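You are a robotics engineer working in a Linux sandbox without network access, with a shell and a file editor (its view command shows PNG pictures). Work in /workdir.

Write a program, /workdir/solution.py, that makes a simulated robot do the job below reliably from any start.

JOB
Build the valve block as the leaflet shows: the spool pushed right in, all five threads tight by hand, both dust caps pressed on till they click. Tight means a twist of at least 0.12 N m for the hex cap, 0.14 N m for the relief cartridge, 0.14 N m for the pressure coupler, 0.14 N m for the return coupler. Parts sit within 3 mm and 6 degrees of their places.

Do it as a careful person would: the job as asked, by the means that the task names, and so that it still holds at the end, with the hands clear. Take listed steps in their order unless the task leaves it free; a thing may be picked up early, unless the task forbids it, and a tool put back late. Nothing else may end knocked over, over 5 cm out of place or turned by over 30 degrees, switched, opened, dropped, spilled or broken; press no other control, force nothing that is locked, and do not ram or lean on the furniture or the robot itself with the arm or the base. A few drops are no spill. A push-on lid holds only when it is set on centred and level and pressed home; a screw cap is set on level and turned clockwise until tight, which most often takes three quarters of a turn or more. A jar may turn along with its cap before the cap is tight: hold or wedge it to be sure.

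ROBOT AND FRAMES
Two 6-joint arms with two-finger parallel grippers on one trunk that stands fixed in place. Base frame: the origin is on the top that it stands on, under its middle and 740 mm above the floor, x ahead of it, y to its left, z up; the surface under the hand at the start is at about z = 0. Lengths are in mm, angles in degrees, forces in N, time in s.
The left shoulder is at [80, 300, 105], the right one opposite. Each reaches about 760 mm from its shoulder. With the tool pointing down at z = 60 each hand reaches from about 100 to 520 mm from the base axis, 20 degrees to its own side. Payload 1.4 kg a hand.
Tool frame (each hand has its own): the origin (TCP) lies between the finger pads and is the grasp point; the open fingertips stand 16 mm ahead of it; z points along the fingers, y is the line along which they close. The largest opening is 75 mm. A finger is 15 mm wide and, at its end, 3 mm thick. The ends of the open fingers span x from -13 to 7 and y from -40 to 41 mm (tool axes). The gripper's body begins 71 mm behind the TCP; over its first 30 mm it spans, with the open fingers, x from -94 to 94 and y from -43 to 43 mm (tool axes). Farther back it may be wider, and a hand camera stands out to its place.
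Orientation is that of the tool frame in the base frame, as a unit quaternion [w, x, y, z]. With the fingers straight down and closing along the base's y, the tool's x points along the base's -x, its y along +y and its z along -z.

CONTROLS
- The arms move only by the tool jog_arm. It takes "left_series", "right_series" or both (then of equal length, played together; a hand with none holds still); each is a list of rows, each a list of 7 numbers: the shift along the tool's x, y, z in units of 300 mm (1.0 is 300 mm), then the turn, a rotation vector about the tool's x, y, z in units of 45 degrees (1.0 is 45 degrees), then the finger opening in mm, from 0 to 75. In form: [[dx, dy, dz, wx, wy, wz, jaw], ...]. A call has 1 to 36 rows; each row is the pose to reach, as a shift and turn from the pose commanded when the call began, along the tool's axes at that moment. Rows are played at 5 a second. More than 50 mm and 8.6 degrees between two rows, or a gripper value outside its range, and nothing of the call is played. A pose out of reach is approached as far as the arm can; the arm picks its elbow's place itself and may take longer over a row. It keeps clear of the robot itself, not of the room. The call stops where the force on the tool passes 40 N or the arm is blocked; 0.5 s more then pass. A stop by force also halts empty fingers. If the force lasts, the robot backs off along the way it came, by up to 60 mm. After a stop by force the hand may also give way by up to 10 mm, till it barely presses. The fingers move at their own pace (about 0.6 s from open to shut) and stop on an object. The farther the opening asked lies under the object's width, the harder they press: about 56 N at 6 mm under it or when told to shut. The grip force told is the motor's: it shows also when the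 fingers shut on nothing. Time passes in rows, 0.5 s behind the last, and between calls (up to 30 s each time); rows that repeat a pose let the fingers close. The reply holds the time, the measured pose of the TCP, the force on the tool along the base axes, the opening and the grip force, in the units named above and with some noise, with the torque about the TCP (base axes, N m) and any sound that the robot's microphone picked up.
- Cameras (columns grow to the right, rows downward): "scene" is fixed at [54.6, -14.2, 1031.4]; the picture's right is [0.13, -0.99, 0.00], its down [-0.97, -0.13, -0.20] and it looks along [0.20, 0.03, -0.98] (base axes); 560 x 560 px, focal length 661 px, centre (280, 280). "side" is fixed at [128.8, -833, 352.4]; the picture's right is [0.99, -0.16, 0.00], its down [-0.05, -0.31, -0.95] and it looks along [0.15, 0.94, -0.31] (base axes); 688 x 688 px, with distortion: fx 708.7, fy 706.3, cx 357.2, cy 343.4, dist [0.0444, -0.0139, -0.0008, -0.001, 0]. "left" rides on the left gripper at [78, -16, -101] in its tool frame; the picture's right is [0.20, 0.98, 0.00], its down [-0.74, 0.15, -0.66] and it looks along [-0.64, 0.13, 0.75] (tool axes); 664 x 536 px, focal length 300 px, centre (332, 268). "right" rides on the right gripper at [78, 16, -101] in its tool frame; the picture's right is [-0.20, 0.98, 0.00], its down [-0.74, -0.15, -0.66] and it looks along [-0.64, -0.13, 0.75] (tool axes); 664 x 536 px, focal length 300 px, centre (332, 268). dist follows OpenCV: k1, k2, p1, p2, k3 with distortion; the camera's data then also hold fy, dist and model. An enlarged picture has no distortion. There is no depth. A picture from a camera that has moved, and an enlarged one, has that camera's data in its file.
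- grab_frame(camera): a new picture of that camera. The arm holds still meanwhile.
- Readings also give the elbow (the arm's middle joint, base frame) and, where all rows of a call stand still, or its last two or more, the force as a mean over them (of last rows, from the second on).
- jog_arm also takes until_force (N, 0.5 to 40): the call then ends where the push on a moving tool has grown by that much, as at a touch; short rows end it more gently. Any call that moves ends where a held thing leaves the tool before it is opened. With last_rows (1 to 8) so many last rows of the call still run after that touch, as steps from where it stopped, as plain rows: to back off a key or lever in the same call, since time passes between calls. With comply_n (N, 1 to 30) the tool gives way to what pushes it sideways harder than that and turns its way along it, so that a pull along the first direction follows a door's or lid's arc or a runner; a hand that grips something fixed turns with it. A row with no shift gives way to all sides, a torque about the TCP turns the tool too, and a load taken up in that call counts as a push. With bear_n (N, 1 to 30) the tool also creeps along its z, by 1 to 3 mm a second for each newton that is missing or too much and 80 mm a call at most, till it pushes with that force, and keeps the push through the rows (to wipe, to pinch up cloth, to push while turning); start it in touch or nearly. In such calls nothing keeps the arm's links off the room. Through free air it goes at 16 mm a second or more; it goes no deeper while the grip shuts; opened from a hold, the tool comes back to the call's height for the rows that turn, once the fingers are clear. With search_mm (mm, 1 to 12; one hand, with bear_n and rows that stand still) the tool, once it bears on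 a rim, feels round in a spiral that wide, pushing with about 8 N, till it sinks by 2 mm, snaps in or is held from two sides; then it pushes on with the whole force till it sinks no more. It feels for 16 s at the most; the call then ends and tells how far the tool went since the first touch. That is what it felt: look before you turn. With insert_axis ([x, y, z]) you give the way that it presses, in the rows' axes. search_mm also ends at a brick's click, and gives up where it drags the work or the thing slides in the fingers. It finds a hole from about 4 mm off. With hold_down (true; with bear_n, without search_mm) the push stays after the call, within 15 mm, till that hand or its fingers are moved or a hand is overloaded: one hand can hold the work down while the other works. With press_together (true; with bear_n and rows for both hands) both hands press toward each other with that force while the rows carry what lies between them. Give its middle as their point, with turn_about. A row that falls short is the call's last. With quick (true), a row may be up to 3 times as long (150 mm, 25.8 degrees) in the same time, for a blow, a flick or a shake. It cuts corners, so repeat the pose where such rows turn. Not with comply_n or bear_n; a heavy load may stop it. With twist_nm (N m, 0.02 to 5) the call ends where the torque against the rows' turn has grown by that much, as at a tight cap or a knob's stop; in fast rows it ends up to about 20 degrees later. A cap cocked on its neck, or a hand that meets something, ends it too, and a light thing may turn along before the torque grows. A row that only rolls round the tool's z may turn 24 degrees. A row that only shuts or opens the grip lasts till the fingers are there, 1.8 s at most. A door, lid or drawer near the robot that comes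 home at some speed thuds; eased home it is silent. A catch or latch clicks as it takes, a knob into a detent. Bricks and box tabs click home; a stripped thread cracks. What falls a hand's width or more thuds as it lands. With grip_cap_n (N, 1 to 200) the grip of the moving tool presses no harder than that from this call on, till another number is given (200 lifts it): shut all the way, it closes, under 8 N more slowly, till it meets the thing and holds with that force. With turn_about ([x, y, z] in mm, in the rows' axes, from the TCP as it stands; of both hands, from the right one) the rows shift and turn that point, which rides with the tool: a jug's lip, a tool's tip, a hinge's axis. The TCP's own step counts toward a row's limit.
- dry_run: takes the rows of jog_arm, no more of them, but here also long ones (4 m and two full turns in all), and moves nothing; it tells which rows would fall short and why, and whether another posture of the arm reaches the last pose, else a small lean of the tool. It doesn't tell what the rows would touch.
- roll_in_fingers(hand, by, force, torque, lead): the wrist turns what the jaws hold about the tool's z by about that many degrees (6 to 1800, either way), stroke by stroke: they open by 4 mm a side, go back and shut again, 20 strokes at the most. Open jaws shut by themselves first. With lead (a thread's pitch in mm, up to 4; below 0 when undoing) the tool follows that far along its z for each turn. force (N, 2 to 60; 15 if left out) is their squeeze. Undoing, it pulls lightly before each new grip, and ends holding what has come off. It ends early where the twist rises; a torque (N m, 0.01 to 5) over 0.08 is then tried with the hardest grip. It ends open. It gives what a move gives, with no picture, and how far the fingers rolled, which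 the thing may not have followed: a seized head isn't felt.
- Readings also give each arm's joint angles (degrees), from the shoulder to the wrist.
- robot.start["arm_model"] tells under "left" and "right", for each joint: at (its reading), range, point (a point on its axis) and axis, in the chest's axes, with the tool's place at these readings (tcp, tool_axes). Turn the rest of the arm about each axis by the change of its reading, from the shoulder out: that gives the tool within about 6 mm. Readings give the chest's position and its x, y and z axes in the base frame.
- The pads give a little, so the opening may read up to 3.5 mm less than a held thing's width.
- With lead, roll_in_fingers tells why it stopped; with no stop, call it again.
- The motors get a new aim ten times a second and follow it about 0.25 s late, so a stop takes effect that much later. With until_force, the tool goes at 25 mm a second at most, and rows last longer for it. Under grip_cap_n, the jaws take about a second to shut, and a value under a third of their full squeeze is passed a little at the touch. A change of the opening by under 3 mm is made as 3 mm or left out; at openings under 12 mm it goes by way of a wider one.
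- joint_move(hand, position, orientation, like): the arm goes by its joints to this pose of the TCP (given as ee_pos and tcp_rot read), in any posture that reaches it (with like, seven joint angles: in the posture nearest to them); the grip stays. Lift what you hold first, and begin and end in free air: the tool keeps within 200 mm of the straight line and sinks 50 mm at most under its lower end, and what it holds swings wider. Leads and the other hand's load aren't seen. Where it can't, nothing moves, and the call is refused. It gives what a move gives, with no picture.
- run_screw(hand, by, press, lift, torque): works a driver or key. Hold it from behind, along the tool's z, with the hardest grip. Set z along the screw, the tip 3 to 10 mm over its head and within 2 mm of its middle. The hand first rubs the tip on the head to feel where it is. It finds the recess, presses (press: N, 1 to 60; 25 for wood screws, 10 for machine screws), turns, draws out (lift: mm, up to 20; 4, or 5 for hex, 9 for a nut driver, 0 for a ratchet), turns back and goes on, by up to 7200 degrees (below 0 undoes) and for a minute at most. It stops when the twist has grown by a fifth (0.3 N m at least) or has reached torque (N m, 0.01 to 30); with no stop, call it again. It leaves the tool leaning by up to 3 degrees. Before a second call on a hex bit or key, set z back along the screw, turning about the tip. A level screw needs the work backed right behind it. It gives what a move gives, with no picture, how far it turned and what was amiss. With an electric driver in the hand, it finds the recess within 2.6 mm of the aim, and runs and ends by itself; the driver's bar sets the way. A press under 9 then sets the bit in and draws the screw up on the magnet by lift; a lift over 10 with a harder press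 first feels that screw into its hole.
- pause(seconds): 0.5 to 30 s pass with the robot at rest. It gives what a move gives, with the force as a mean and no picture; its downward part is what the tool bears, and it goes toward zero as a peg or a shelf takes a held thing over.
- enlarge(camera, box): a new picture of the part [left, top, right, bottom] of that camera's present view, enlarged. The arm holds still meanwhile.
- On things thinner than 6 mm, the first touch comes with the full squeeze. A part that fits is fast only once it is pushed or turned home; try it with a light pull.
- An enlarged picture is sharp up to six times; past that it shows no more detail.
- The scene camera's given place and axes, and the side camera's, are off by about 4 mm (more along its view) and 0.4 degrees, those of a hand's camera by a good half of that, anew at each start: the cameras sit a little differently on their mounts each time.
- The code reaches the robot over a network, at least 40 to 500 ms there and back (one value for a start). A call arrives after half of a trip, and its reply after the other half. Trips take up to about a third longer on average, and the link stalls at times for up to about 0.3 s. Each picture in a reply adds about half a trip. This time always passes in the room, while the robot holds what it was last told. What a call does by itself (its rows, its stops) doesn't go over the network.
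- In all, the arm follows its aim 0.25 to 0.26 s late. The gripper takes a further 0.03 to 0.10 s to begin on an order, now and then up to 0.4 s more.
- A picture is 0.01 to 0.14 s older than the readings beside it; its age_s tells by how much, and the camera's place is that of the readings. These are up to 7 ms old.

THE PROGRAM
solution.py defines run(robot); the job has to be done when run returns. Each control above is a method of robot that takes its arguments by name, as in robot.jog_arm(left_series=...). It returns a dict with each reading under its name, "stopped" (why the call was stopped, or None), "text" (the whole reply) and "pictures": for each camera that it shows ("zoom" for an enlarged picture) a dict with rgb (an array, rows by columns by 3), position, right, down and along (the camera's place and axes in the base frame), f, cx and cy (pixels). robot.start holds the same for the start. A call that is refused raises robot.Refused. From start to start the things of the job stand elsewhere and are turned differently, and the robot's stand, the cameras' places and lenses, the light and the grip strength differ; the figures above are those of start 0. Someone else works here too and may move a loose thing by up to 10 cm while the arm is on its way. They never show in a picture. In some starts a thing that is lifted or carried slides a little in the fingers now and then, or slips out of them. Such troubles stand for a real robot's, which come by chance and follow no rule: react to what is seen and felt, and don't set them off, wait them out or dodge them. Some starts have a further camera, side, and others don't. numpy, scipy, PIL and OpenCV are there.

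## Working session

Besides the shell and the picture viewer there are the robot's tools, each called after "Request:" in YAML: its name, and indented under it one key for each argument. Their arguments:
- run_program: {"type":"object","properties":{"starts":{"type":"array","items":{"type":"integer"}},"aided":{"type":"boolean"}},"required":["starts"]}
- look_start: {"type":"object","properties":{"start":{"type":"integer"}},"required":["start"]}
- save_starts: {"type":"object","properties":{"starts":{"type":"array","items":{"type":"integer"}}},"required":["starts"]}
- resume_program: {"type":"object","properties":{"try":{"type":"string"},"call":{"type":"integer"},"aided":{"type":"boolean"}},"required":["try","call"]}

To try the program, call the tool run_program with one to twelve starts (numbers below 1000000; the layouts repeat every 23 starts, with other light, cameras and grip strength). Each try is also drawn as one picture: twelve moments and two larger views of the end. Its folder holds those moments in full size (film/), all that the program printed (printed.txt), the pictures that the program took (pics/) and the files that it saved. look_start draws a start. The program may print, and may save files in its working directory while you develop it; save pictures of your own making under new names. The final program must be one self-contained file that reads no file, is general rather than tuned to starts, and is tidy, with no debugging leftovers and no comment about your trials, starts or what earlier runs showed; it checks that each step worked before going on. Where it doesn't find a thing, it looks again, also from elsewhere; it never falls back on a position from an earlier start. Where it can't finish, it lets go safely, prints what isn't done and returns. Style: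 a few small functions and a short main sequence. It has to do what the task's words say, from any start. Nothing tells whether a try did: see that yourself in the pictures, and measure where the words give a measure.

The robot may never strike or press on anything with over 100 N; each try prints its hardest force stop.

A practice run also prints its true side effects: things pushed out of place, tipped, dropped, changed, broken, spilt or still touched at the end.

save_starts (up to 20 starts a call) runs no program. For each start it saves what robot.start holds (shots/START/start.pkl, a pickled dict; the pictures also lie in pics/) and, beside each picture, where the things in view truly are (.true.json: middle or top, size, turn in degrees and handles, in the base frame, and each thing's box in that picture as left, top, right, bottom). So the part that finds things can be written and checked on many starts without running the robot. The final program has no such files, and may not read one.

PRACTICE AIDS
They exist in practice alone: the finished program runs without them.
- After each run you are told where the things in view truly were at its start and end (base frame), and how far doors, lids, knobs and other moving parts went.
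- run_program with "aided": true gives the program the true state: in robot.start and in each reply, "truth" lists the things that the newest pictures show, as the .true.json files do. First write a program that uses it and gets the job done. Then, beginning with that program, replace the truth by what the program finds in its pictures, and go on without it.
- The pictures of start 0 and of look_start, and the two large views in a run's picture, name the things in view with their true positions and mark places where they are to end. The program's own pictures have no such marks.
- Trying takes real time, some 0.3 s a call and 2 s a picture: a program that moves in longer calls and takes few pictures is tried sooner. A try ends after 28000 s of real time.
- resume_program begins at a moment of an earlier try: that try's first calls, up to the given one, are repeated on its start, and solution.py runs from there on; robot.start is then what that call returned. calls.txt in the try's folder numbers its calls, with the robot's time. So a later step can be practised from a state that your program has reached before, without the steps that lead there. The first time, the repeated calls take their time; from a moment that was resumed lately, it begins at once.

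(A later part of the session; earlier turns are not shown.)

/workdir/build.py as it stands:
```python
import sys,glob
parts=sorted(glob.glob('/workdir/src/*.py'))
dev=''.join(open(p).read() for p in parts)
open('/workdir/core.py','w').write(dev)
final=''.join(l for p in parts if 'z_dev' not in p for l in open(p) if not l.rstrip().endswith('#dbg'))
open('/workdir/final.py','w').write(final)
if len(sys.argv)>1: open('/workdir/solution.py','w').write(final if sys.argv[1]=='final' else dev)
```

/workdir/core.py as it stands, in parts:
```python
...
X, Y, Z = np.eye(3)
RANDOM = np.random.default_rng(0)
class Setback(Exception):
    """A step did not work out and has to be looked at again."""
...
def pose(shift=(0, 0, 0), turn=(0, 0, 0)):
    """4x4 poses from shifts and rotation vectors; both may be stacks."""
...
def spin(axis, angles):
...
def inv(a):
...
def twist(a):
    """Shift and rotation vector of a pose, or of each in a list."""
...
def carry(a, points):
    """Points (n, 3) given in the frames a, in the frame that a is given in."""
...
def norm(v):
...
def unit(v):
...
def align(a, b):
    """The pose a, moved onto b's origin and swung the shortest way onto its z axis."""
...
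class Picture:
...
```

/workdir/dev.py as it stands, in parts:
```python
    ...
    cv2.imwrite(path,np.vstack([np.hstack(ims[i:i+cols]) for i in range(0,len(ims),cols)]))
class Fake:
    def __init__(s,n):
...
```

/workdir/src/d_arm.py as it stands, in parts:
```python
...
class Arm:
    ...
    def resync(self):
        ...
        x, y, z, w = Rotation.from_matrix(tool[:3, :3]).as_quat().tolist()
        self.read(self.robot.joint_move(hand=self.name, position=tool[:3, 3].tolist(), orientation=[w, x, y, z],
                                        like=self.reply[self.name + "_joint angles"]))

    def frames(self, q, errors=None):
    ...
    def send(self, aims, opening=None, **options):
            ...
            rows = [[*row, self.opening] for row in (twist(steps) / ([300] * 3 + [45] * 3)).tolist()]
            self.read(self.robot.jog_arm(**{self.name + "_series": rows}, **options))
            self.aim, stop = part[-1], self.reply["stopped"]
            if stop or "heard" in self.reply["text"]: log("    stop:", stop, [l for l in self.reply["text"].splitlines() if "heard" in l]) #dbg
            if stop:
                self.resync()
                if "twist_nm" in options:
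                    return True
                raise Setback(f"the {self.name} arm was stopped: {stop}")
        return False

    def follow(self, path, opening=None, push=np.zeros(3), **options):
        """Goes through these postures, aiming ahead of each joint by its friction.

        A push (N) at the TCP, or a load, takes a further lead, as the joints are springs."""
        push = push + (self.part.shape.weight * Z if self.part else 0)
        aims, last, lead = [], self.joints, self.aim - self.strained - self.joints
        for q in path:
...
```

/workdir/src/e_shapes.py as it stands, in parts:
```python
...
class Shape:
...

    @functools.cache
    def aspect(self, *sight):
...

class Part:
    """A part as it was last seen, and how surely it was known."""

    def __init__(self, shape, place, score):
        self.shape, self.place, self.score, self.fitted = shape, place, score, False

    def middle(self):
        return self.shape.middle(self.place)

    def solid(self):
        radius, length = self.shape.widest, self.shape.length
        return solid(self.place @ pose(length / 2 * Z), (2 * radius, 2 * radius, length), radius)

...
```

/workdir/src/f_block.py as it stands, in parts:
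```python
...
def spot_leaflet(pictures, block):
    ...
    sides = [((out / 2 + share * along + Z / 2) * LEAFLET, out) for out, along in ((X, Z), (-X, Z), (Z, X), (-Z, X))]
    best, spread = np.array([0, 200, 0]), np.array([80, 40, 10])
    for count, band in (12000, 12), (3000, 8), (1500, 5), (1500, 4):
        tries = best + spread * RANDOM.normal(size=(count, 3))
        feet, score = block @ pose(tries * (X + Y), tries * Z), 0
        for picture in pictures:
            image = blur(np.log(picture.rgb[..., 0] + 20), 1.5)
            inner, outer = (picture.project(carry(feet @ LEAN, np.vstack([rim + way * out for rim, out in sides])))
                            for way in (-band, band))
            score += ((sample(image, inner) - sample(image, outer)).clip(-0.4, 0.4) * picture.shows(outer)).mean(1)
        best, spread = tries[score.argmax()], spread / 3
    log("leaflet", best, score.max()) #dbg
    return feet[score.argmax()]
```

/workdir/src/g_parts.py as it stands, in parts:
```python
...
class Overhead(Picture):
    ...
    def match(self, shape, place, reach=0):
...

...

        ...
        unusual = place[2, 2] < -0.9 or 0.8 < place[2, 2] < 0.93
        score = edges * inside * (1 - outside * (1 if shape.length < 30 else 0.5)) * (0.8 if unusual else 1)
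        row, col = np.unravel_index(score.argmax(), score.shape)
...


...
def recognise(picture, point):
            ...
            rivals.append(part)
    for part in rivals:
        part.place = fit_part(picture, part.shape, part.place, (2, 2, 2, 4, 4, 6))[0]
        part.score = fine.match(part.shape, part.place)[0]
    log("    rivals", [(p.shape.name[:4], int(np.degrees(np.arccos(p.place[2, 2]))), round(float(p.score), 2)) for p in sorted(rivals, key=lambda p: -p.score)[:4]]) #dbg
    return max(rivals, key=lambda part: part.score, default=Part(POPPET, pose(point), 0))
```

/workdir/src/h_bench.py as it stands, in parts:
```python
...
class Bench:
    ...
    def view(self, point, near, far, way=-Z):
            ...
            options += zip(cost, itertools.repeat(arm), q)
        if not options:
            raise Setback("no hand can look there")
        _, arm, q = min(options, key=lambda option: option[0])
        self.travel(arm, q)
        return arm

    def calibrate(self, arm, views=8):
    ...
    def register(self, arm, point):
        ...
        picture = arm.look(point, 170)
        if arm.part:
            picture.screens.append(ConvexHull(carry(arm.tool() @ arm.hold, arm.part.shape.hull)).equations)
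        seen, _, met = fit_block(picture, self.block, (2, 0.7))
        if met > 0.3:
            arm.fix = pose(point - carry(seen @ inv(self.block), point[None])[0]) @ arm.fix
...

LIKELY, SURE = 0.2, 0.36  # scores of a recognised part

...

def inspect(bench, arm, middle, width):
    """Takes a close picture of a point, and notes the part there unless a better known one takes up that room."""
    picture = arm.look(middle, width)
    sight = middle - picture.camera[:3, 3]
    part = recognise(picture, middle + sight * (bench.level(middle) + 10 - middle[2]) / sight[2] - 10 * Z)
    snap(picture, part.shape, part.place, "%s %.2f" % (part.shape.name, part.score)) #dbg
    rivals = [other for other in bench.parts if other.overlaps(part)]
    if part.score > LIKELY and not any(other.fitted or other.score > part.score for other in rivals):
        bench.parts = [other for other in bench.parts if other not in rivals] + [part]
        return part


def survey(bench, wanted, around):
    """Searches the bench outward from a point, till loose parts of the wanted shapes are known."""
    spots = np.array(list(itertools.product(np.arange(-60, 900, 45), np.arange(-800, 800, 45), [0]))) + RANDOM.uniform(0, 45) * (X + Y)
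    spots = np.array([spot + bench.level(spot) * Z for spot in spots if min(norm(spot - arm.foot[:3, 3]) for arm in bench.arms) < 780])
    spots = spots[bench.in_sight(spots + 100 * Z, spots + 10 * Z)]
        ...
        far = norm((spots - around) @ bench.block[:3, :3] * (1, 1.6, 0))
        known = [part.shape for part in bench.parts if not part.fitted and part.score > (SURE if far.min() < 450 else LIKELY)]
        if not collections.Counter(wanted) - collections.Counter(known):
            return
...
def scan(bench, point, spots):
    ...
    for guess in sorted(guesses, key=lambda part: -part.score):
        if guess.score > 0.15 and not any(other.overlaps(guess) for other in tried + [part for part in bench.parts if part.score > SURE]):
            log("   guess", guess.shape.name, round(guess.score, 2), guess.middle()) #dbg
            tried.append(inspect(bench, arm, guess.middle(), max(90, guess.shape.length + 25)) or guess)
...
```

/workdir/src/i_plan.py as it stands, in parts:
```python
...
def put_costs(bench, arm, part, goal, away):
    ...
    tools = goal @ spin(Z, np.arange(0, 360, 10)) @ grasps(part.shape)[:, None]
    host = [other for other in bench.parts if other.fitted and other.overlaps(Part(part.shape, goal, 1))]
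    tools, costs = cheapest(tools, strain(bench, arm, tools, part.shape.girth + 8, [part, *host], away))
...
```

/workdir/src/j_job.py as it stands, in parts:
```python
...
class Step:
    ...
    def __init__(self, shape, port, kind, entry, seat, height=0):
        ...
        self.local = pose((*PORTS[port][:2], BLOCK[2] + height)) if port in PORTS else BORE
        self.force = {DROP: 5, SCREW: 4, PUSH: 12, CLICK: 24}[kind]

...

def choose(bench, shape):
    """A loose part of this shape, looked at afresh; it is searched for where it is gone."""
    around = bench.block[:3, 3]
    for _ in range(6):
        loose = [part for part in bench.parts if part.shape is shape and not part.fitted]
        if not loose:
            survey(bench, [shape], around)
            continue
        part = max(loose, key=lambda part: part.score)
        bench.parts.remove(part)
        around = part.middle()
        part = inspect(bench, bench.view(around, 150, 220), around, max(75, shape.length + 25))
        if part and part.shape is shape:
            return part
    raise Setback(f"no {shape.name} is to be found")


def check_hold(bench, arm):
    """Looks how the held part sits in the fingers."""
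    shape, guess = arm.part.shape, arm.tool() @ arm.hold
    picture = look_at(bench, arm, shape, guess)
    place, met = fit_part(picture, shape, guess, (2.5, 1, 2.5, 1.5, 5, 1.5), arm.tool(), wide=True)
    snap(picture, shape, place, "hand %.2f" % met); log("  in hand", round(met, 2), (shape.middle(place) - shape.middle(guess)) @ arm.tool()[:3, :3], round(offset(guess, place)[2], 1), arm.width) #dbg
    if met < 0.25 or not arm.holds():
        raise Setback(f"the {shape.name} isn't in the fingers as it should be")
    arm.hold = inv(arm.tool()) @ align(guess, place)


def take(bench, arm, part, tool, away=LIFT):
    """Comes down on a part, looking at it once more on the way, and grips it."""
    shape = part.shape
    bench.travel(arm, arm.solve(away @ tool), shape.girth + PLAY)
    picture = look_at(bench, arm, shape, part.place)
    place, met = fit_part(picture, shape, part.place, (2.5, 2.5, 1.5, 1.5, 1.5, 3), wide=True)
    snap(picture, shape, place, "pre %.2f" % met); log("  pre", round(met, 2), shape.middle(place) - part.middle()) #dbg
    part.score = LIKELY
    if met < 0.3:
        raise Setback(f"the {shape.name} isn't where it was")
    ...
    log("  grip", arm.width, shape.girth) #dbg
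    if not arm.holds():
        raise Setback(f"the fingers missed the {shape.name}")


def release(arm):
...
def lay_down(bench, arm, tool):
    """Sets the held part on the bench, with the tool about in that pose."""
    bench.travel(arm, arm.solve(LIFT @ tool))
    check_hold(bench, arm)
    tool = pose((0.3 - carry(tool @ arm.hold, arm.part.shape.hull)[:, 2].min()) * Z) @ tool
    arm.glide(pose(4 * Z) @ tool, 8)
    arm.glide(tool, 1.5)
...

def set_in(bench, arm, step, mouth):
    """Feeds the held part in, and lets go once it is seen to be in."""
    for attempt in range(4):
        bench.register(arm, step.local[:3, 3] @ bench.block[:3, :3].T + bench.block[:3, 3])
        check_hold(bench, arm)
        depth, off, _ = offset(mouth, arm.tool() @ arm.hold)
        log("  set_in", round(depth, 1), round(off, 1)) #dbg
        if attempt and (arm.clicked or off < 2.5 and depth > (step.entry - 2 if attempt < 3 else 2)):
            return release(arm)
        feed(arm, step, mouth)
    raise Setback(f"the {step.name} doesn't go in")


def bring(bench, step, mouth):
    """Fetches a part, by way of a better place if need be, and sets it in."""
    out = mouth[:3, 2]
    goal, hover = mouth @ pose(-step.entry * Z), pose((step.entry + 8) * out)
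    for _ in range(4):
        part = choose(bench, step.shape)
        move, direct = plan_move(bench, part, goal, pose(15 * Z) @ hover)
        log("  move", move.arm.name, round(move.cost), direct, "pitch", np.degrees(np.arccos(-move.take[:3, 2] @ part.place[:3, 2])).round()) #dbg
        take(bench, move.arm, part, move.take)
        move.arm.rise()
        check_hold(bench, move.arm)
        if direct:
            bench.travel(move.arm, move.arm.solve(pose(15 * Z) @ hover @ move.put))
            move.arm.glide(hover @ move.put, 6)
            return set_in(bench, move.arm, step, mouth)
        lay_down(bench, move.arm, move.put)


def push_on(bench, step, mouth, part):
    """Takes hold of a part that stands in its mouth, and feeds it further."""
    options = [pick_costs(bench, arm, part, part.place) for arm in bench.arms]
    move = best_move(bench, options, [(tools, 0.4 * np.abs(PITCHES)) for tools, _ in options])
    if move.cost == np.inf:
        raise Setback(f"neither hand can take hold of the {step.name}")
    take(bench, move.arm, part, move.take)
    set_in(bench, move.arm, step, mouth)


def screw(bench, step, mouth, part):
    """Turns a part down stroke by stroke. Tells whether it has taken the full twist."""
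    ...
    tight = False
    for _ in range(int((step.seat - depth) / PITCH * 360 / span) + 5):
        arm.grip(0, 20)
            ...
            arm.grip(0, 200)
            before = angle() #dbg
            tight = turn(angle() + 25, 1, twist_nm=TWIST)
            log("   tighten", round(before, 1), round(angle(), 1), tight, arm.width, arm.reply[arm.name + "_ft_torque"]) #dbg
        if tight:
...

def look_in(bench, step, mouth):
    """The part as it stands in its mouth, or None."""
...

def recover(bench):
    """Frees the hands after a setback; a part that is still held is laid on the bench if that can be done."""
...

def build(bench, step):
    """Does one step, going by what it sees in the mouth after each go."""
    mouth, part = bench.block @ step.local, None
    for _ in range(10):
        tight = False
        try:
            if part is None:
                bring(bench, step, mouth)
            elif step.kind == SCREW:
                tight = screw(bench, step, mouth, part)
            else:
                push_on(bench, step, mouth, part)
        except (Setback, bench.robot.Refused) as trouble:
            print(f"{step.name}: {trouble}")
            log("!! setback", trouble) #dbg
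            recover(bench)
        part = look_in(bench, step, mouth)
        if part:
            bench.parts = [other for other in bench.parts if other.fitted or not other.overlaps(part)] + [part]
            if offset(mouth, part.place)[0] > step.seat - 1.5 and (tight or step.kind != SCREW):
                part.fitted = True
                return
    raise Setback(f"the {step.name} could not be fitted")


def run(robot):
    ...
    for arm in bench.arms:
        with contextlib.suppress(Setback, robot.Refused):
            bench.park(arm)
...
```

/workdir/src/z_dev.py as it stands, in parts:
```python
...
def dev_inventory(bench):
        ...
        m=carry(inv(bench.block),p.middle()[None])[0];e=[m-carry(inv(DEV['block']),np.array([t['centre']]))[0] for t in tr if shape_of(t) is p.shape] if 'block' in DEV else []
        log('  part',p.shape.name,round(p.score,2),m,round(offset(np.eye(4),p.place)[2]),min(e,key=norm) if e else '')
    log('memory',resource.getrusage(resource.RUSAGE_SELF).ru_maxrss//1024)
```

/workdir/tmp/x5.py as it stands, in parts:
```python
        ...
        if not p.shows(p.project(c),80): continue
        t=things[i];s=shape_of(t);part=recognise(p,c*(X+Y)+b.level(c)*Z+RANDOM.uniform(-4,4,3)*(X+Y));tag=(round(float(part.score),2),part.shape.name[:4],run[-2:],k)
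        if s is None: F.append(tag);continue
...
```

View /workdir/tmp/o.png

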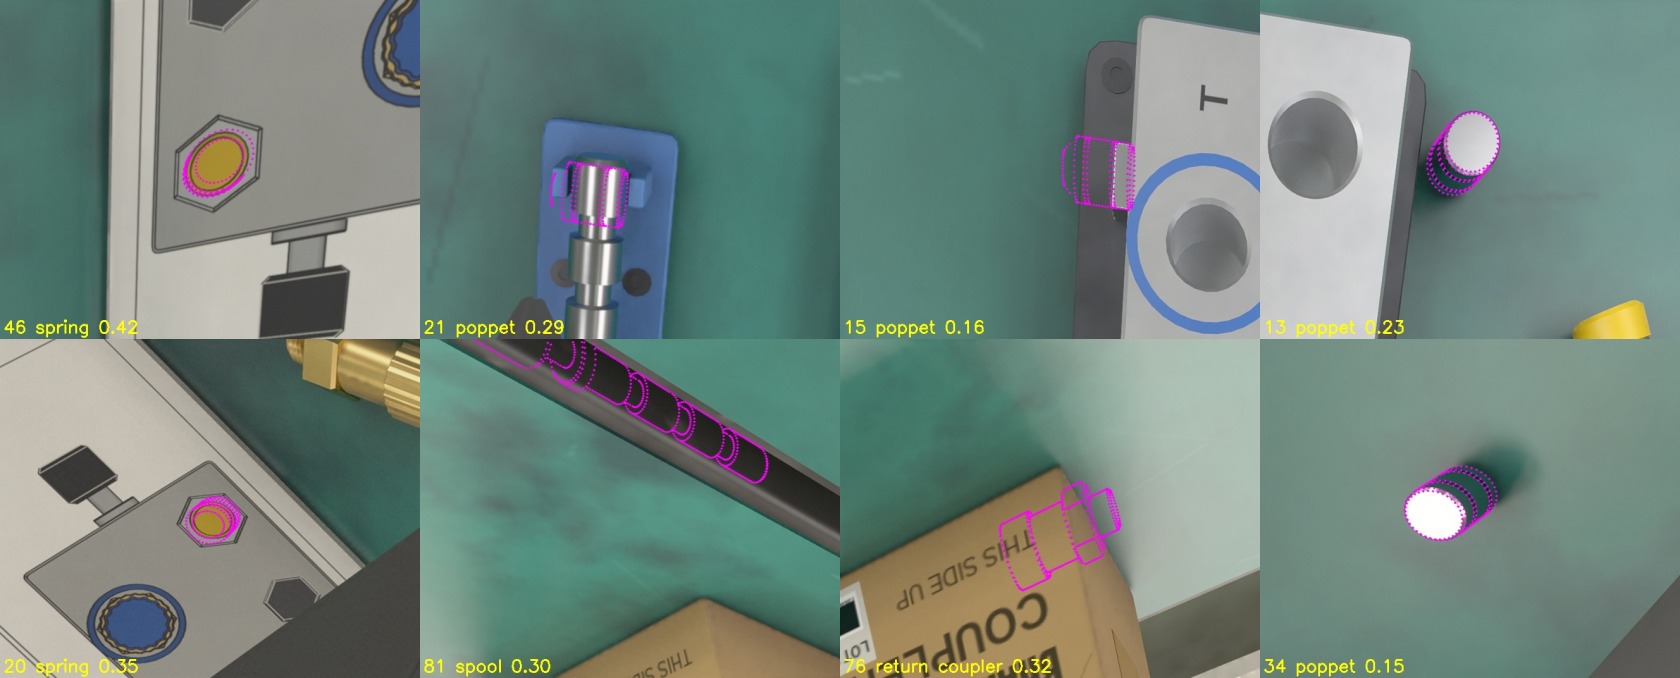

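```bash
cd /workdir; cat solution.py | head -60; cat runs/016_start0/printed.txt
```

```text
import numpy as np
from scipy.spatial.transform import Rotation as R
def run(robot):
    def go(name,rots,shifts=None):
        rows=[[*(np.array(s)/300).tolist(),*(r.as_rotvec(degrees=True)/45).tolist(),75] for r,s in zip(rots,shifts or [(0,0,0)]*len(rots))]
        try: robot.jog_arm(left_series=rows);print(name,'ok');return True
        except robot.Refused as e: print(name,e)
    rz=lambda a:R.from_rotvec([0,0,a],degrees=True);rx=lambda a:R.from_rotvec([a,0,0],degrees=True)
    go('up',[rz(0)]*3,[(0,0,-30),(0,0,-60),(0,0,-90)])
    if go('both',[rx(8.4)],[(48,0,0)]): go('back',[rx(-8.4)],[(-48,0,0)])
    go('pre',[rz(-8*k) for k in range(1,10)])
    for a in (8.4,7.9,7,6):
        if go('perp %s'%a,[rz(8*k) for k in range(1,19)]+[rz(144)*rx(a)]): break
    go('flip',[rz(-8*k) for k in range(1,25)])
up ok
both ok
back ok
pre ok
perp 8.4 ok
flip ok
```

```bash
cd /workdir; cat > tmp/x8.py <<'E'
import sys,os; sys.path.insert(0,'/workdir');os.chdir('/workdir/tmp')
from dev import *
import core
class F(Fake):
    worst=np.zeros(2);big=np.zeros(2)
    def jog_arm(s,**k):
        rows=np.array(list(k.values())[0]);P=pose(np.vstack([np.zeros(3),rows[:,:3]*300]),np.vstack([np.zeros(3),rows[:,3:6]*45]))
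        st=twist(inv(P[:-1])@P[1:]);w=np.array([norm(st[:,:3]).max(),norm(st[:,3:]).max()]);F.worst=np.maximum(F.worst,w);F.big=np.maximum(F.big,[np.abs(rows[:,:3]).max(),np.abs(rows[:,3:6]).max()])
        return {'stopped':None,'text':''}
r=F(1);b=Bench(r);t=truth(r.start,'valve block')[0];b.block=pose(np.array(t['centre'])*(X+Y),Z*t['yaw']);b.furnish(b.block@pose(220*Y),460)
for a in b.arms: a.read=lambda reply:None;a.sightings=[1]
of=Arm.follow
def follow(s,path,*a,**k): of(s,path,*a,**k);s.q=s.joints=np.array(path[-1])
Arm.follow=follow
for k in range(60):
    try: b.view(np.array([RANDOM.uniform(0,500),RANDOM.uniform(-500,500),10]),150,380)
    except Setback as e: print(e)
print(F.worst,F.big)
E
time python3 tmp/x8.py
```

```text
the left arm finds no free way
[42.69  7.9 ] [1.47 3.49]
real	0m14.270s
user	0m14.040s
sys	0m0.408s
```

```bash
cd /workdir; cat > tmp/ld.py <<'E'
import sys,glob,os,pickle; sys.path.insert(0,'/workdir');os.chdir('/workdir/tmp')
from core import *
def load(run,n):
    d,name,place,text,block=pickle.load(open(f'/workdir/runs/{run}/d{n:03d}.pkl','rb'))
    p=Picture.__new__(Picture);p.__dict__.update(d);p.rgb=cv2.imdecode(p.rgb,1).astype(np.float32)
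    return p,([s for s in SHAPES if s.name==name] or [None])[0],place,text,block
E
cat > tmp/x9.py <<'E'
from ld import *
def m(picture,mouth,step):
    rays = np.linspace(4, 10, 25)[:, None, None] * spin(Z, np.arange(0, 360, 10))[:, :3, 0] + (step.shape.length - step.seat) * Z
    rgb = sample(blur(picture.rgb, 1), picture.project(carry(mouth, rays)))
    g=rgb.mean(-1);v=(g[3:-3]/np.minimum(g[:-6],g[6:])).min(0)
    return np.quantile(v,[.15,.3,.5]).round(2).tolist(),np.quantile(tints(rgb,128)[...,BRASS].max(0),[.5,.7]).round(2).tolist()
for n,port in (97,0),(107,1),(117,0),(121,1):
    p,_,_,t,block=load('015_start0',n);print(t,m(p,block@STEPS[port].local,STEPS[0]),m(p,block@STEPS[port].local,STEPS[2]))
for run in '015_start0','015_start1':
  for n in range(2,92 if run[-1]=='0' else 83):
    p,_,_,t,block=load(run,n)
    if block is None: continue
    for port in 0,1:
        mouth=block@STEPS[port].local;s=unit(p.camera[:3,3]-mouth[:3,3])
        if s[2]>.95 and p.shows(p.project(mouth[:3,3]),60): print(run,n,t,port,round(s[2],3),round(p.focal[0]/norm(p.camera[:3,3]-mouth[:3,3]),1),m(p,mouth,STEPS[0]))
E
cd tmp; python3 x9.py
```

```text
down poppet at CV1 ([0.29, 0.31, 0.41], [0.0, 0.0]) ([0.23, 0.3, 0.44], [0.0, 0.0])
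down poppet at CV2 ([0.25, 0.26, 0.31], [0.0, 0.0]) ([0.26, 0.28, 0.32], [0.0, 0.0])
down spring at CV1 ([0.13, 0.29, 0.45], [1.0, 1.0]) ([0.16, 0.23, 0.42], [1.0, 1.0])
down spring at CV2 ([0.28, 0.33, 0.42], [0.0, 0.0]) ([0.3, 0.35, 0.43], [0.0, 0.0])
015_start0 4 tile 0 0.984 1.7 ([0.98, 0.99, 1.0], [0.0, 0.0])
015_start0 4 tile 1 0.964 1.6 ([1.0, 1.0, 1.0], [0.0, 0.0])
015_start0 8 spring 0.36 1 0.964 6.1 ([0.96, 0.99, 1.0], [0.0, 0.0])
015_start0 11 spool 0.22 0 0.984 4.5 ([0.98, 0.98, 0.99], [0.0, 0.0])
015_start0 12 spring 0.37 1 0.964 5.4 ([0.97, 0.99, 1.0], [0.0, 0.0])
015_start0 14 pressure coupler 0.19 0 0.984 5.6 ([0.97, 0.98, 0.99], [0.0, 0.0])
015_start1 4 tile 0 0.993 1.7 ([0.95, 0.96, 0.97], [0.0, 0.0])
015_start1 4 tile 1 0.994 1.7 ([0.93, 0.94, 0.96], [0.0, 0.0])
015_start1 11 pressure coupler 0.13 1 0.994 4.7 ([0.96, 0.98, 0.99], [0.0, 0.0])
015_start1 12 pressure coupler 0.15 0 0.993 5.1 ([0.96, 0.97, 0.98], [0.0, 0.0])
015_start1 17 tile 0 0.953 1.7 ([0.99, 1.0, 1.0], [0.0, 0.0])
015_start1 17 tile 1 0.974 1.8 ([1.0, 1.0, 1.0], [0.0, 0.0])
015_start1 27 tile 0 0.969 1.8 ([1.0, 1.0, 1.0], [0.0, 0.0])
015_start1 27 tile 1 0.996 1.8 ([0.94, 0.95, 0.97], [0.0, 0.0])
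015_start1 30 pressure coupler 0.16 0 0.969 4.0 ([0.97, 0.98, 0.99], [0.0, 0.0])
015_start1 31 tile 1 0.953 1.7 ([0.99, 1.0, 1.0], [0.0, 0.0])
```

```bash
cd /workdir; cp -r src tmp/src_015; python3 - <<'E'
import re
def sub(f,a,b,n=1):
    p='/workdir/src/'+f;s=open(p).read();assert s.count(a)>=1,(f,a);open(p,'w').write(s.replace(a,b) if n==0 else s.replace(a,b,n))
# --- arm
sub('d_arm.py','''            self.read(self.robot.jog_arm(**{self.name + "_series": rows}, **options))
            self.aim, stop = part[-1], self.reply["stopped"]
            if stop or "heard" in self.reply["text"]: log("    stop:", stop, [l for l in self.reply["text"].splitlines() if "heard" in l]) #dbg
            if stop:
                self.resync()
                if "twist_nm" in options:
                    return True
                raise Setback(f"the {self.name} arm was stopped: {stop}")
        return False
''','''            try:
                self.read(self.robot.jog_arm(**{self.name + "_series": rows}, **options))
                self.aim, stop = part[-1], self.reply["stopped"]
            except self.robot.Refused as refusal:
                stop = str(refusal)
                log("!! refused", stop, self.aim, self.q, ends[:3]) #dbg
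            if stop or "heard" in self.reply["text"]: log("    stop:", str(stop)[:150], [l for l in self.reply["text"].splitlines() if "heard" in l]) #dbg
            if not stop and (np.abs(self.aim - self.q) > np.abs(self.strained) + 4).any(): log("!! short", self.aim, self.q, self.strained, self.reply["text"][:300].replace("\\n", "|")) #dbg
            if stop or (np.abs(self.aim - self.q) > np.abs(self.strained) + 8).any():
                self.resync()
                if stop and "torque" in stop:
                    return True
                raise Setback(f"the {self.name} arm was stopped: {stop or 'it fell short'}")
        return False
''')
sub('d_arm.py','''        self.read(self.robot.joint_move(hand=self.name, position=tool[:3, 3].tolist(), orientation=[w, x, y, z],
                                        like=self.reply[self.name + "_joint angles"]))
''','''        with contextlib.suppress(self.robot.Refused):
            self.read(self.robot.joint_move(hand=self.name, position=tool[:3, 3].tolist(), orientation=[w, x, y, z],
                                            like=self.reply[self.name + "_joint angles"]))
            return #dbg
        log("!! resync refused", self.q) #dbg
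''')
# --- shapes
sub('e_shapes.py','''        self.shape, self.place, self.score, self.fitted = shape, place, score, False

''','''        self.shape, self.place, self.score = shape, place, score
        self.fitted, self.tries = False, 0

    def trust(self):
        """Its score, less for each vain try to take it."""
        return self.score * 0.75 ** self.tries

''')
sub('e_shapes.py','''    def solid(self):
''','''    def screen(self):
        return ConvexHull(carry(self.place, self.shape.hull)).equations

    def solid(self):
''')
sub('e_shapes.py','@functools.cache','@functools.lru_cache(4000)')
# --- leaflet in chunks
sub('f_block.py','''    best, spread = np.array([0, 200, 0]), np.array([80, 40, 10])
    for count, band in (12000, 12), (3000, 8), (1500, 5), (1500, 4):
        tries = best + spread * RANDOM.normal(size=(count, 3))
        feet, score = block @ pose(tries * (X + Y), tries * Z), 0
        for picture in pictures:
            image = blur(np.log(picture.rgb[..., 0] + 20), 1.5)
            inner, outer = (picture.project(carry(feet @ LEAN, np.vstack([rim + way * out for rim, out in sides])))
                            for way in (-band, band))
            score += ((sample(image, inner) - sample(image, outer)).clip(-0.4, 0.4) * picture.shows(outer)).mean(1)
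        best, spread = tries[score.argmax()], spread / 3
''','''    images = [blur(np.log(picture.rgb[..., 0] + 20), 1.5) for picture in pictures]

    def contrast(feet, band):
        for picture, image in zip(pictures, images):
            inner, outer = (picture.project(carry(feet @ LEAN, np.vstack([rim + way * out for rim, out in sides])))
                            for way in (-band, band))
            yield ((sample(image, inner) - sample(image, outer)).clip(-0.4, 0.4) * picture.shows(outer)).mean(1)

    best, spread = np.array([0, 200, 0]), np.array([80, 40, 10])
    for batches, band in (8, 12), (2, 8), (1, 5), (1, 4):
        tries = best + spread * RANDOM.normal(size=(1500 * batches, 3))
        feet = block @ pose(tries * (X + Y), tries * Z)
        score = np.concatenate([sum(contrast(batch, band)) for batch in np.split(feet, batches)])
        best, spread = tries[score.argmax()], spread / 3
''')
# --- parts
sub('g_parts.py','(1 - outside * (1 if shape.length < 30 else 0.5))','(1 - 0.8 * outside)')
sub('g_parts.py','''        part.place = fit_part(picture, part.shape, part.place, (2, 2, 2, 4, 4, 6))[0]
        part.score = fine.match(part.shape, part.place)[0]
    log("    rivals", [(p.shape.name[:4], int(np.degrees(np.arccos(p.place[2, 2]))), round(float(p.score), 2)) for p in sorted(rivals, key=lambda p: -p.score)[:4]]) #dbg
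    return max(rivals, key=lambda part: part.score, default=Part(POPPET, pose(point), 0))
''','''        part.place, met = fit_part(picture, part.shape, part.place, (2, 2, 2, 4, 4, 6))
        match = fine.match(part.shape, part.place)[0]
        part.score = met * np.sqrt(max(match, 0))
        best = max(best, (match, part), key=lambda pair: pair[0])
        part.match = match #dbg
    log("    rivals", [(p.shape.name[:4], int(np.degrees(np.arccos(p.place[2, 2]))), round(float(p.match), 2), round(float(p.score), 2)) for p in sorted(rivals, key=lambda p: -p.match)[:3]]) #dbg
    best[1].match = best[0] #dbg
    return best[1]
''')
sub('g_parts.py','''    for part in rivals:
        part.place, met''','''    best = 0, Part(POPPET, pose(point), 0)
    for part in rivals:
        part.place, met''')
E
grep -n "rivals" src/h_bench.py
```

```text
194:    rivals = [other for other in bench.parts if other.overlaps(part)]
195:    if part.score > LIKELY and not any(other.fitted or other.score > part.score for other in rivals):
196:        bench.parts = [other for other in bench.parts if other not in rivals] + [part]
```

```bash
cd /workdir; cat > tmp/sub.py <<'E'
def sub(f,a,b):
    p='/workdir/src/'+f;s=open(p).read();assert s.count(a)==1,(f,s.count(a),a);open(p,'w').write(s.replace(a,b))
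def between(f,a,b,new):
    p='/workdir/src/'+f;s=open(p).read();i=s.index(a);j=s.index(b,i) if b else len(s);open(p,'w').write(s[:i]+new+s[j:])
E
python3 - <<'E'
import sys;sys.path.insert(0,'/workdir/tmp')
from sub import *
between('g_parts.py','    best = 0, Part(POPPET','\n\n\n' if 0 else None,'''    for part in rivals:
        part.place, part.met = fit_part(picture, part.shape, part.place, (2, 2, 2, 4, 4, 6))
        part.score = fine.match(part.shape, part.place)[0]
    log("    rivals", [(p.shape.name[:4], int(np.degrees(np.arccos(p.place[2, 2]))), round(float(p.score), 2), round(float(p.trust()), 2)) for p in sorted(rivals, key=lambda p: -p.score)[:3]]) #dbg
    return max(rivals, key=lambda part: part.score, default=Part(POPPET, pose(point), 0))


''')
between('e_shapes.py','class Part:','    def middle(self):\n        return self.shape.middle','''class Part:
    """A part as it was last seen: how well it matched as a whole (score), and how well its edges were met."""

    def __init__(self, shape, place, score=1):
        self.shape, self.place, self.score = shape, place, score
        self.met, self.fitted, self.tries = 1, False, 0

    def trust(self):
        """How surely it is there; less for each vain try to take it."""
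        return self.met * np.sqrt(max(self.score, 0)) * 0.75 ** self.tries

''')
sub('h_bench.py','''        _, arm, q = min(options, key=lambda option: option[0])
        self.travel(arm, q)
        return arm
''','''        for _, arm, q in sorted(options, key=lambda option: option[0])[:4]:
            with contextlib.suppress(Setback):
                self.travel(arm, q)
                return arm
            log("!! view failed", arm.name, q) #dbg
        raise Setback("no hand can look there")
''')
sub('h_bench.py','''        if not options:
            raise Setback("no hand can look there")
''','')
sub('h_bench.py','''        if arm.part:
            picture.screens.append(ConvexHull(carry(arm.tool() @ arm.hold, arm.part.shape.hull)).equations)
''','''        if arm.part:
            arm.part.place = arm.tool() @ arm.hold
        picture.screens += [part.screen() for part in self.parts if norm(part.middle() - point) < 120]
''')
sub('h_bench.py','LIKELY, SURE = 0.2, 0.36  # scores of a recognised part','LIKELY, SURE = 0.17, 0.28  # trust in a recognised part')
between('h_bench.py','def inspect(','def survey(','''def inspect(bench, arm, middle, width):
    """Takes a close picture of a point, and notes the part there unless a better known one takes up that room."""
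    picture = arm.look(middle, width)
    eye = picture.camera[:3, 3]
    for _ in range(2):
        middle = eye + (middle - eye) * (bench.level(middle) + 10 - eye[2]) / (middle - eye)[2]
    part = recognise(picture, middle - 10 * Z)
    snap(picture, part.shape, part.place, "%s %.2f" % (part.shape.name, part.trust())) #dbg
    rivals = [other for other in bench.parts if other.overlaps(part)]
    if part.trust() > LIKELY and bench.in_sight(eye, part.middle()) and not any(other.score > part.score for other in rivals):
        part.tries = max([other.tries for other in rivals if other.shape is part.shape], default=0)
        bench.parts = [other for other in bench.parts if other not in rivals] + [part]
        return part


''')
sub('h_bench.py','''        known = [part.shape for part in bench.parts if not part.fitted and part.score > (SURE if far.min() < 450 else LIKELY)]
''','''        known = [part.shape for part in bench.parts if not part.fitted and part.trust() > (SURE if far.min() < 450 else LIKELY)]
''')
sub('h_bench.py','''        if guess.score > 0.15 and not any(other.overlaps(guess) for other in tried + [part for part in bench.parts if part.score > SURE]):
''','''        settled = tried + [part for part in bench.parts if part.trust() > SURE and part.score > guess.score - 0.1]
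        if guess.score > 0.12 + 0.0015 * guess.shape.length and not any(other.overlaps(guess) for other in settled):
''')
sub('i_plan.py','Part(part.shape, goal, 1)','Part(part.shape, goal)')

between('j_job.py','def choose(','def take(','''def choose(bench, shape):
    """A loose part of this shape, looked at afresh; it is searched for where it is gone."""
    around, searches = bench.block[:3, 3], 0
    for _ in range(8):
        loose = [part for part in bench.parts if part.shape is shape and not part.fitted]
        known = max(loose, key=Part.trust, default=None)
        if searches < 3 and (known is None or known.trust() < LIKELY and not searches):
            survey(bench, [shape], around)
            searches += 1
        elif known:
            around, known.score = known.middle(), 0
            with contextlib.suppress(Setback):
                part = inspect(bench, bench.view(around, 150, 220), around, max(75, shape.length + 25))
                if part and part.shape is shape:
                    part.tries += 1
                    return part
            bench.parts = [part for part in bench.parts if part is not known]
    raise Setback(f"no {shape.name} is to be found")


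def check_hold(bench, arm):
    """Looks how the held part sits in the fingers."""
    shape, guess = arm.part.shape, arm.tool() @ arm.hold
    picture = look_at(bench, arm, shape, guess)
    place, met = fit_part(picture, shape, guess, (2.5, 1, 2.5, 1.5, 5, 1.5), arm.tool(), wide=True)
    if met < 0.55:
        slid = fit_part(picture, shape, guess, (5, 1, 5, 2, 14, 2), arm.tool(), wide=True)
        log("  slid?", round(met, 2), round(slid[1], 2)) #dbg
        place, met = slid if slid[1] > met + 0.05 else (place, met)
    snap(picture, shape, place, "hand %.2f" % met); log("  in hand", round(met, 2), (shape.middle(place) - shape.middle(guess)) @ arm.tool()[:3, :3], round(offset(guess, place)[2], 1), arm.width) #dbg
    if met < 0.25 or not arm.holds():
        raise Setback(f"the {shape.name} isn't in the fingers as it should be")
    arm.hold = inv(arm.tool()) @ align(guess, place)


''')
sub('j_job.py','''    part.score = LIKELY
''','')
sub('j_job.py','''    if not arm.holds():
        raise Setback(f"the fingers missed the {shape.name}")
''','''    if not arm.holds():
        raise Setback(f"the fingers missed the {shape.name}")
    part.tries = 0
''')
sub('j_job.py','''    bench.travel(arm, arm.solve(LIFT @ tool))
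    check_hold(bench, arm)
''','''    bench.travel(arm, arm.solve(LIFT @ tool))
    with contextlib.suppress(Setback):
        check_hold(bench, arm)
''')
between('j_job.py','def set_in(','def screw(','''def set_in(bench, arm, step, mouth):
    """Feeds the held part in, and lets go once it is seen to be in."""
    for attempt in range(4):
        bench.register(arm, mouth[:3, 3])
        check_hold(bench, arm)
        depth, off, _ = offset(mouth, arm.tool() @ arm.hold)
        log("  set_in", round(depth, 1), round(off, 1)) #dbg
        if attempt and (arm.clicked or off < 2.5 and depth > (step.entry - 2 if attempt < 3 else 2)):
            return release(arm)
        feed(arm, step, mouth)
    raise Setback(f"the {step.name} doesn't go in")


def bring(bench, step, mouth, part):
    """Takes a loose part and sets it in, or else lays it down where it is better to be had. Tells whether it clicked."""
    goal, hover = mouth @ pose(-step.entry * Z), pose((step.entry + 8) * mouth[:3, 2])
    (cost, arm, tool, put), direct = plan_move(bench, part, goal, pose(15 * Z) @ hover)
    log("  move", arm.name, round(cost), direct, "pitch", np.degrees(np.arccos(-tool[:3, 2] @ part.place[:3, 2])).round()) #dbg
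    take(bench, arm, part, tool)
    arm.rise()
    check_hold(bench, arm)
    if not direct:
        return lay_down(bench, arm, put)
    bench.travel(arm, arm.solve(pose(15 * Z) @ hover @ put))
    arm.glide(hover @ put, 6)
    set_in(bench, arm, step, mouth)
    return arm.clicked


def push_on(bench, step, mouth, part):
    """Takes hold of a part that stands in its mouth, and feeds it further. Tells whether it clicked."""
    options = [pick_costs(bench, arm, part, part.place) for arm in bench.arms]
    move = best_move(bench, options, [(tools, 0.4 * np.abs(PITCHES)) for tools, _ in options])
    if move.cost == np.inf:
        raise Setback(f"neither hand can take hold of the {step.name}")
    take(bench, move.arm, part, move.take)
    set_in(bench, move.arm, step, mouth)
    return move.arm.clicked


''')
sub('j_job.py','''            before = angle() #dbg
            tight = turn(angle() + 25, 1, twist_nm=TWIST)
''','''            before = angle()
            tight = turn(before + 25, 1, twist_nm=TWIST) and angle() < before + 8
''')
sub('j_job.py','/ span) + 5):','/ span) + 6):')
between('j_job.py','def look_in(','def recover(','''def lies_inside(bench, step, mouth):
    """Whether a dropped part shows down in its port: a spring by its brass, a poppet by the dark gap round it."""
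    arm = bench.view(mouth[:3, 3], 150, 220)
    bench.register(arm, mouth[:3, 3])
    picture = arm.look(mouth[:3, 3], 45)
    rays = np.linspace(4, 10, 25)[:, None, None] * spin(Z, np.arange(0, 360, 10))[:, :3, 0] + (step.shape.length - step.seat) * Z
    rgb = sample(blur(picture.rgb, 1), picture.project(carry(mouth, rays)))
    grey = rgb.mean(-1) + 1
    marks = tints(rgb, 128)[..., BRASS] > 0.6 if step.shape is SPRING else grey[3:-3] < 0.7 * np.minimum(grey[:-6], grey[6:])
    snap(picture, None, None, "down %.2f" % marks.any(0).mean()); log("  inside", marks.any(0).mean(), truth_at(bench, arm, step.shape)) #dbg
    return marks.any(0).mean() > 0.2


def look_in(bench, step, mouth):
    """The part as it stands in its mouth, or None."""
    shape = step.shape
    way = bench.block[:3, :3] @ ((-0.3, 0.2, -0.93) if step.local is BORE else (0, 0.6, -0.8))
    arm = bench.view(shape.middle(mouth @ pose(-step.entry / 2 * Z)), 150, 220, way)
    bench.register(arm, mouth[:3, 3])
    picture = look_at(bench, arm, shape, mouth @ pose(-step.entry * Z))
    deepest = step.entry if step.kind == DROP else step.seat
    fits = [fit_part(picture, shape, mouth @ pose(-depth * Z), (1, 1, 3, 3, 3, 10), mouth, wide=True)
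            for depth in np.linspace(deepest, 0, 2 + int(deepest / 12))]
    place, met = max(fits, key=lambda fit: fit[1])
    depth, off, _ = offset(mouth, place)
    snap(picture, shape, place, "port %.2f" % met); log("  look_in", [round(float(f[1]), 2) for f in fits], np.array(offset(mouth, place)), truth_at(bench, arm, shape)) #dbg
    if met > 0.38 and off < 4 and depth < deepest + 3:
        return Part(shape, place)
    if step.kind == DROP and lies_inside(bench, step, mouth):
        return Part(shape, mouth @ pose(-step.seat * Z))


''')
between('j_job.py','def build(','def run(','''def build(bench, step):
    """Does one step, going by what it sees in the mouth after each go."""
    mouth, part, pushes = bench.block @ step.local, None, 0
    for _ in range(12):
        work = bring if part is None else screw if step.kind == SCREW else push_on
        part, felt = part or choose(bench, step.shape), False
        try:
            felt = work(bench, step, mouth, part)
            pushes += work is push_on
        except Setback as trouble:
            print(f"{step.name}: {trouble}")
            log("!! setback", trouble) #dbg
            recover(bench)
        part = look_in(bench, step, mouth)
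        if part:
            bench.parts = [other for other in bench.parts if other.fitted or not other.overlaps(part)] + [part]
            short = step.seat - offset(mouth, part.place)[0]
            if {SCREW: felt and work is screw and short < 3, CLICK: (felt or pushes > 1) and short < 3}.get(step.kind, short < 1.5):
                part.fitted = True
                return
    raise Setback(f"the {step.name} could not be fitted")


''')
sub('j_job.py','CLICK: 24}','CLICK: 28}')
sub('z_dev.py','round(p.score,2),m','round(p.score,2),round(p.trust(),2),m')
E
sed -n '/^def recover/,/^def build/p' src/j_job.py; python3 build.py dev; python3 -c "import core"
```

```text
def recover(bench):
    """Frees the hands after a setback; a part that is still held is laid on the bench if that can be done."""
    for arm in bench.arms:
        with contextlib.suppress(Setback, bench.robot.Refused):
            if arm.holds() and distance(carry(arm.tool(), arm.load()), bench.station).min() > -2:
                arm.rise()
                tools = np.array(free_places(bench, arm.part, arm.part.shape.rests, 300)) @ spin(Z, np.arange(0, 360, 30))[:, None] @ inv(arm.hold)
                costs = strain(bench, arm, tools, arm.part.shape.girth + 8, [])
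                lay_down(bench, arm, tools.reshape(-1, 4, 4)[costs.argmin()])
        with contextlib.suppress(Setback, bench.robot.Refused):
            if arm.part:
                release(arm)
            elif np.abs(arm.q - PARKED).max() > 5:
                arm.let_go(max(arm.width, 35))
                arm.rise()


def build(bench, step):
```

```bash
cd /workdir; cat > tmp/x10.py <<'E'
from ld import *
def hue(picture,shape,place):
    top = shape.hull[shape.hull[:, 2] > shape.length - 3] * (0.8, 0.8, 1)
    return tints(sample(picture.rgb, picture.project(carry(place, top)))[None], 128)[0, :, int(shape.finish[-1])].mean()
for f in sorted(glob.glob('/workdir/runs/015_start0/d*.pkl'))[92:]:
    p,s,place,t,block=load('015_start0',int(f[-7:-4]))
    if t[:4] in('port','pre '): print(f[-7:-4],s.name,t,round(float(hue(p,s,place)),2))
# absent parts: fit each step's part in pictures taken before it was there
for n,k in (172,8),(193,9),(202,10),(205,11),(106,4),(106,5),(145,6),(169,7):
    p,s,place,t,block=load('015_start0',n);st=STEPS[k];mouth=block@st.local
    if not p.shows(p.project(mouth[:3,3]),40): print('not shown',n,k);continue
    fits=[fit_part(p,st.shape,mouth@pose(-d*Z),(1,1,3,3,3,10),mouth,wide=True) for d in np.linspace(st.seat,0,2)]
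    print(n,st.name,[(round(float(m),2),round(float(hue(p,st.shape,pl)),2),round(offset(mouth,pl)[0])) for pl,m in fits])
E
cd tmp; python3 x10.py
```

```text
096 poppet port 0.48 0.98
099 poppet pre 0.79 0.93
106 poppet port 0.41 0.98
109 spring pre 0.84 0.96
116 spring port 0.36 0.44
120 spring port 0.31 0.0
123 hex cap pre 0.84 1.0
130 hex cap port 0.87 0.97
133 hex cap port 0.82 0.99
136 hex cap port 0.80 0.97
138 hex cap pre 0.84 0.97
145 hex cap port 0.84 0.98
148 hex cap port 0.82 0.98
162 relief cartridge pre 0.78 1.0
169 relief cartridge port 0.89 1.0
172 relief cartridge port 0.90 1.0
174 spool pre 0.70 0.77
181 spool port 0.67 0.53
183 pressure coupler pre 0.56 0.69
190 pressure coupler port 0.72 1.0
193 pressure coupler port 0.72 1.0
195 return coupler pre 0.76 1.0
202 return coupler port 0.81 0.63
205 return coupler port 0.78 0.41
207 red dust cap pre 0.79 1.0
214 red dust cap port 0.86 1.0
216 blue dust cap pre 0.57 1.0
223 blue dust cap port 0.58 1.0
not shown 172 8
not shown 193 9
not shown 202 10
205 blue dust cap at T [(0.33, 0.0, 18), (0.11, 0.0, 3)]
not shown 106 4
106 hex cap at CV2 [(0.15, 0.32, 5), (0.16, 0.33, 1)]
not shown 145 6
169 spool at the side bore [(0.24, 0.66, 75), (0.38, 0.22, 3)]
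```

```bash
cd /workdir; python3 - <<'E'
import sys;sys.path.insert(0,'/workdir/tmp')
from sub import *
between('j_job.py','def look_in(','def recover(','''def stands_in(bench, step, mouth, way):
    """The part as it stands out of its mouth, seen along a way; or None."""
    shape, deepest = step.shape, step.entry if step.kind == DROP else step.seat
    arm = bench.view(shape.middle(mouth @ pose(-step.entry / 2 * Z)), 150, 220, bench.block[:3, :3] @ way)
    bench.register(arm, mouth[:3, 3])
    picture = look_at(bench, arm, shape, mouth @ pose(-step.entry * Z))
    fits = [fit_part(picture, shape, mouth @ pose(-depth * Z), (1, 1, 3, 3, 3, 10), mouth, wide=True)
            for depth in np.linspace(deepest, 0, 2 + int(deepest / 12))]
    place, met = max(fits, key=lambda fit: fit[1])
    depth, off, _ = offset(mouth, place)
    snap(picture, shape, place, "port %.2f" % met); log("  look_in", [round(float(f[1]), 2) for f in fits], np.array(offset(mouth, place)), truth_at(bench, arm, shape)) #dbg
    if step.kind == CLICK:
        top = sample(picture.rgb, picture.project(carry(place, shape.length * Z[None, None])))
        met += 0.1 if tints(top, 128)[0, 0, int(shape.finish[-1])] > 0.4 else -1
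    if met > (0.5 if step.kind == DROP else 0.42) and off < 4 and depth < deepest + 3:
        return Part(shape, place)


def look_in(bench, step, mouth):
    """The part as it stands or lies in its mouth, or None where two looks don't show it."""
    for way in ((-0.3, 0.2, -0.93), (-0.5, -0.3, -0.8)) if step.local is BORE else ((0, 0.6, -0.8), (0.55, 0.25, -0.8)):
        with contextlib.suppress(Setback):
            if part := stands_in(bench, step, mouth, way):
                return part
            if step.kind == DROP and lies_inside(bench, step, mouth):
                return Part(step.shape, mouth @ pose(-step.seat * Z))


''')
sub('j_job.py','        part = look_in(bench, step, mouth)\n','        part = look_in(bench, step, mouth) if norm(part.middle() - mouth[:3, 3]) < 80 else None\n')
sub('j_job.py','with contextlib.suppress(Setback, bench.robot.Refused):\n            if arm.holds()','with contextlib.suppress(Setback):\n            if arm.holds()')
sub('j_job.py','with contextlib.suppress(Setback, bench.robot.Refused):\n            if arm.part:','with contextlib.suppress(Setback):\n            if arm.part:')
sub('j_job.py','with contextlib.suppress(Setback, robot.Refused):','with contextlib.suppress(Setback):')
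E
python3 build.py dev; python3 -c "import core"; cd tmp; (python3 x5.py 0 & python3 x5.py 1; wait) 2>&1 | cut -c1-700
```

```text
Traceback (most recent call last):
  File "/workdir/tmp/x5.py", line 9, in <module>
    things,block,leaflet,pics=load_survey(run[14:]);b=Bench(Fake(0));b.block=block
                                                      ~~~~~^^^^^^^^^
  File "<string>", line 848, in __init__
  File "<string>", line 275, in __init__
  File "<string>", line 300, in resync
AttributeError: 'Fake' object has no attribute 'Refused'
Traceback (most recent call last):
  File "/workdir/tmp/x5.py", line 9, in <module>
    things,block,leaflet,pics=load_survey(run[14:]);b=Bench(Fake(0));b.block=block
                                                      ~~~~~^^^^^^^^^
  File "<string>", line 848, in __init__
  File "<string>", line 275, in __init__
  File "<string>", line 300, in resync
AttributeError: 'Fake' object has no attribute 'Refused'
```

```bash
cd /workdir; sed -i 's/^class Fake:/class Fake:\n    class Refused(Exception): pass/' dev.py; sed -i 's/tag=(round(float(part.score),2)/tag=(round(float(part.trust()),2)/' tmp/x5.py; cd tmp; (python3 x5.py 0 & python3 x5.py 1; wait) 2>&1 | cut -c1-700
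```

```text
1 62 low [(0.25, 'pres', '67', 23), (0.29, 'pres', '64', 18), (0.29, 'pres', '67', 22), (0.31, 'popp', '67', 1), (0.31, 'popp', '67', 5), (0.33, 'blue', '50', 16), (0.34, 'pres', '50', 13), (0.36, 'blue', '67', 14), (0.36, 'pres', '50', 12), (0.38, 'spri', '64', 12)] 
 false [(0.48, 'spri', '67', 25), (0.3, 'popp', '50', 19), (0.27, 'popp', '67', 16), (0.27, 'popp', '64', 6), (0.09, 'hex ', '64', 23), (0.08, 'pres', '67', 17), (0.08, 'hex ', '50', 20), (0.06, 'hex ', '50', 26)] 
 wrong []
0 63 low [(0.2, 'pres', '56', 20), (0.21, 'pres', '56', 21), (0.21, 'pres', '66', 22), (0.22, 'popp', '56', 0), (0.24, 'pres', '66', 21), (0.25, 'spri', '66', 1), (0.26, 'popp', '56', 1), (0.26, 'spri', '49', 16), (0.28, 'spri', '49', 17), (0.34, 'popp', '66', 3)] 
 false [(0.11, 'hex ', '49', 24), (0.1, 'popp', '66', 16), (0.09, 'hex ', '56', 24), (0.06, 'pres', '66', 17), (0.06, 'pres', '56', 15), (0.06, 'hex ', '66', 18), (0.06, 'blue', '56', 25), (0.05, 'spoo', '49', 13)] 
 wrong []
```

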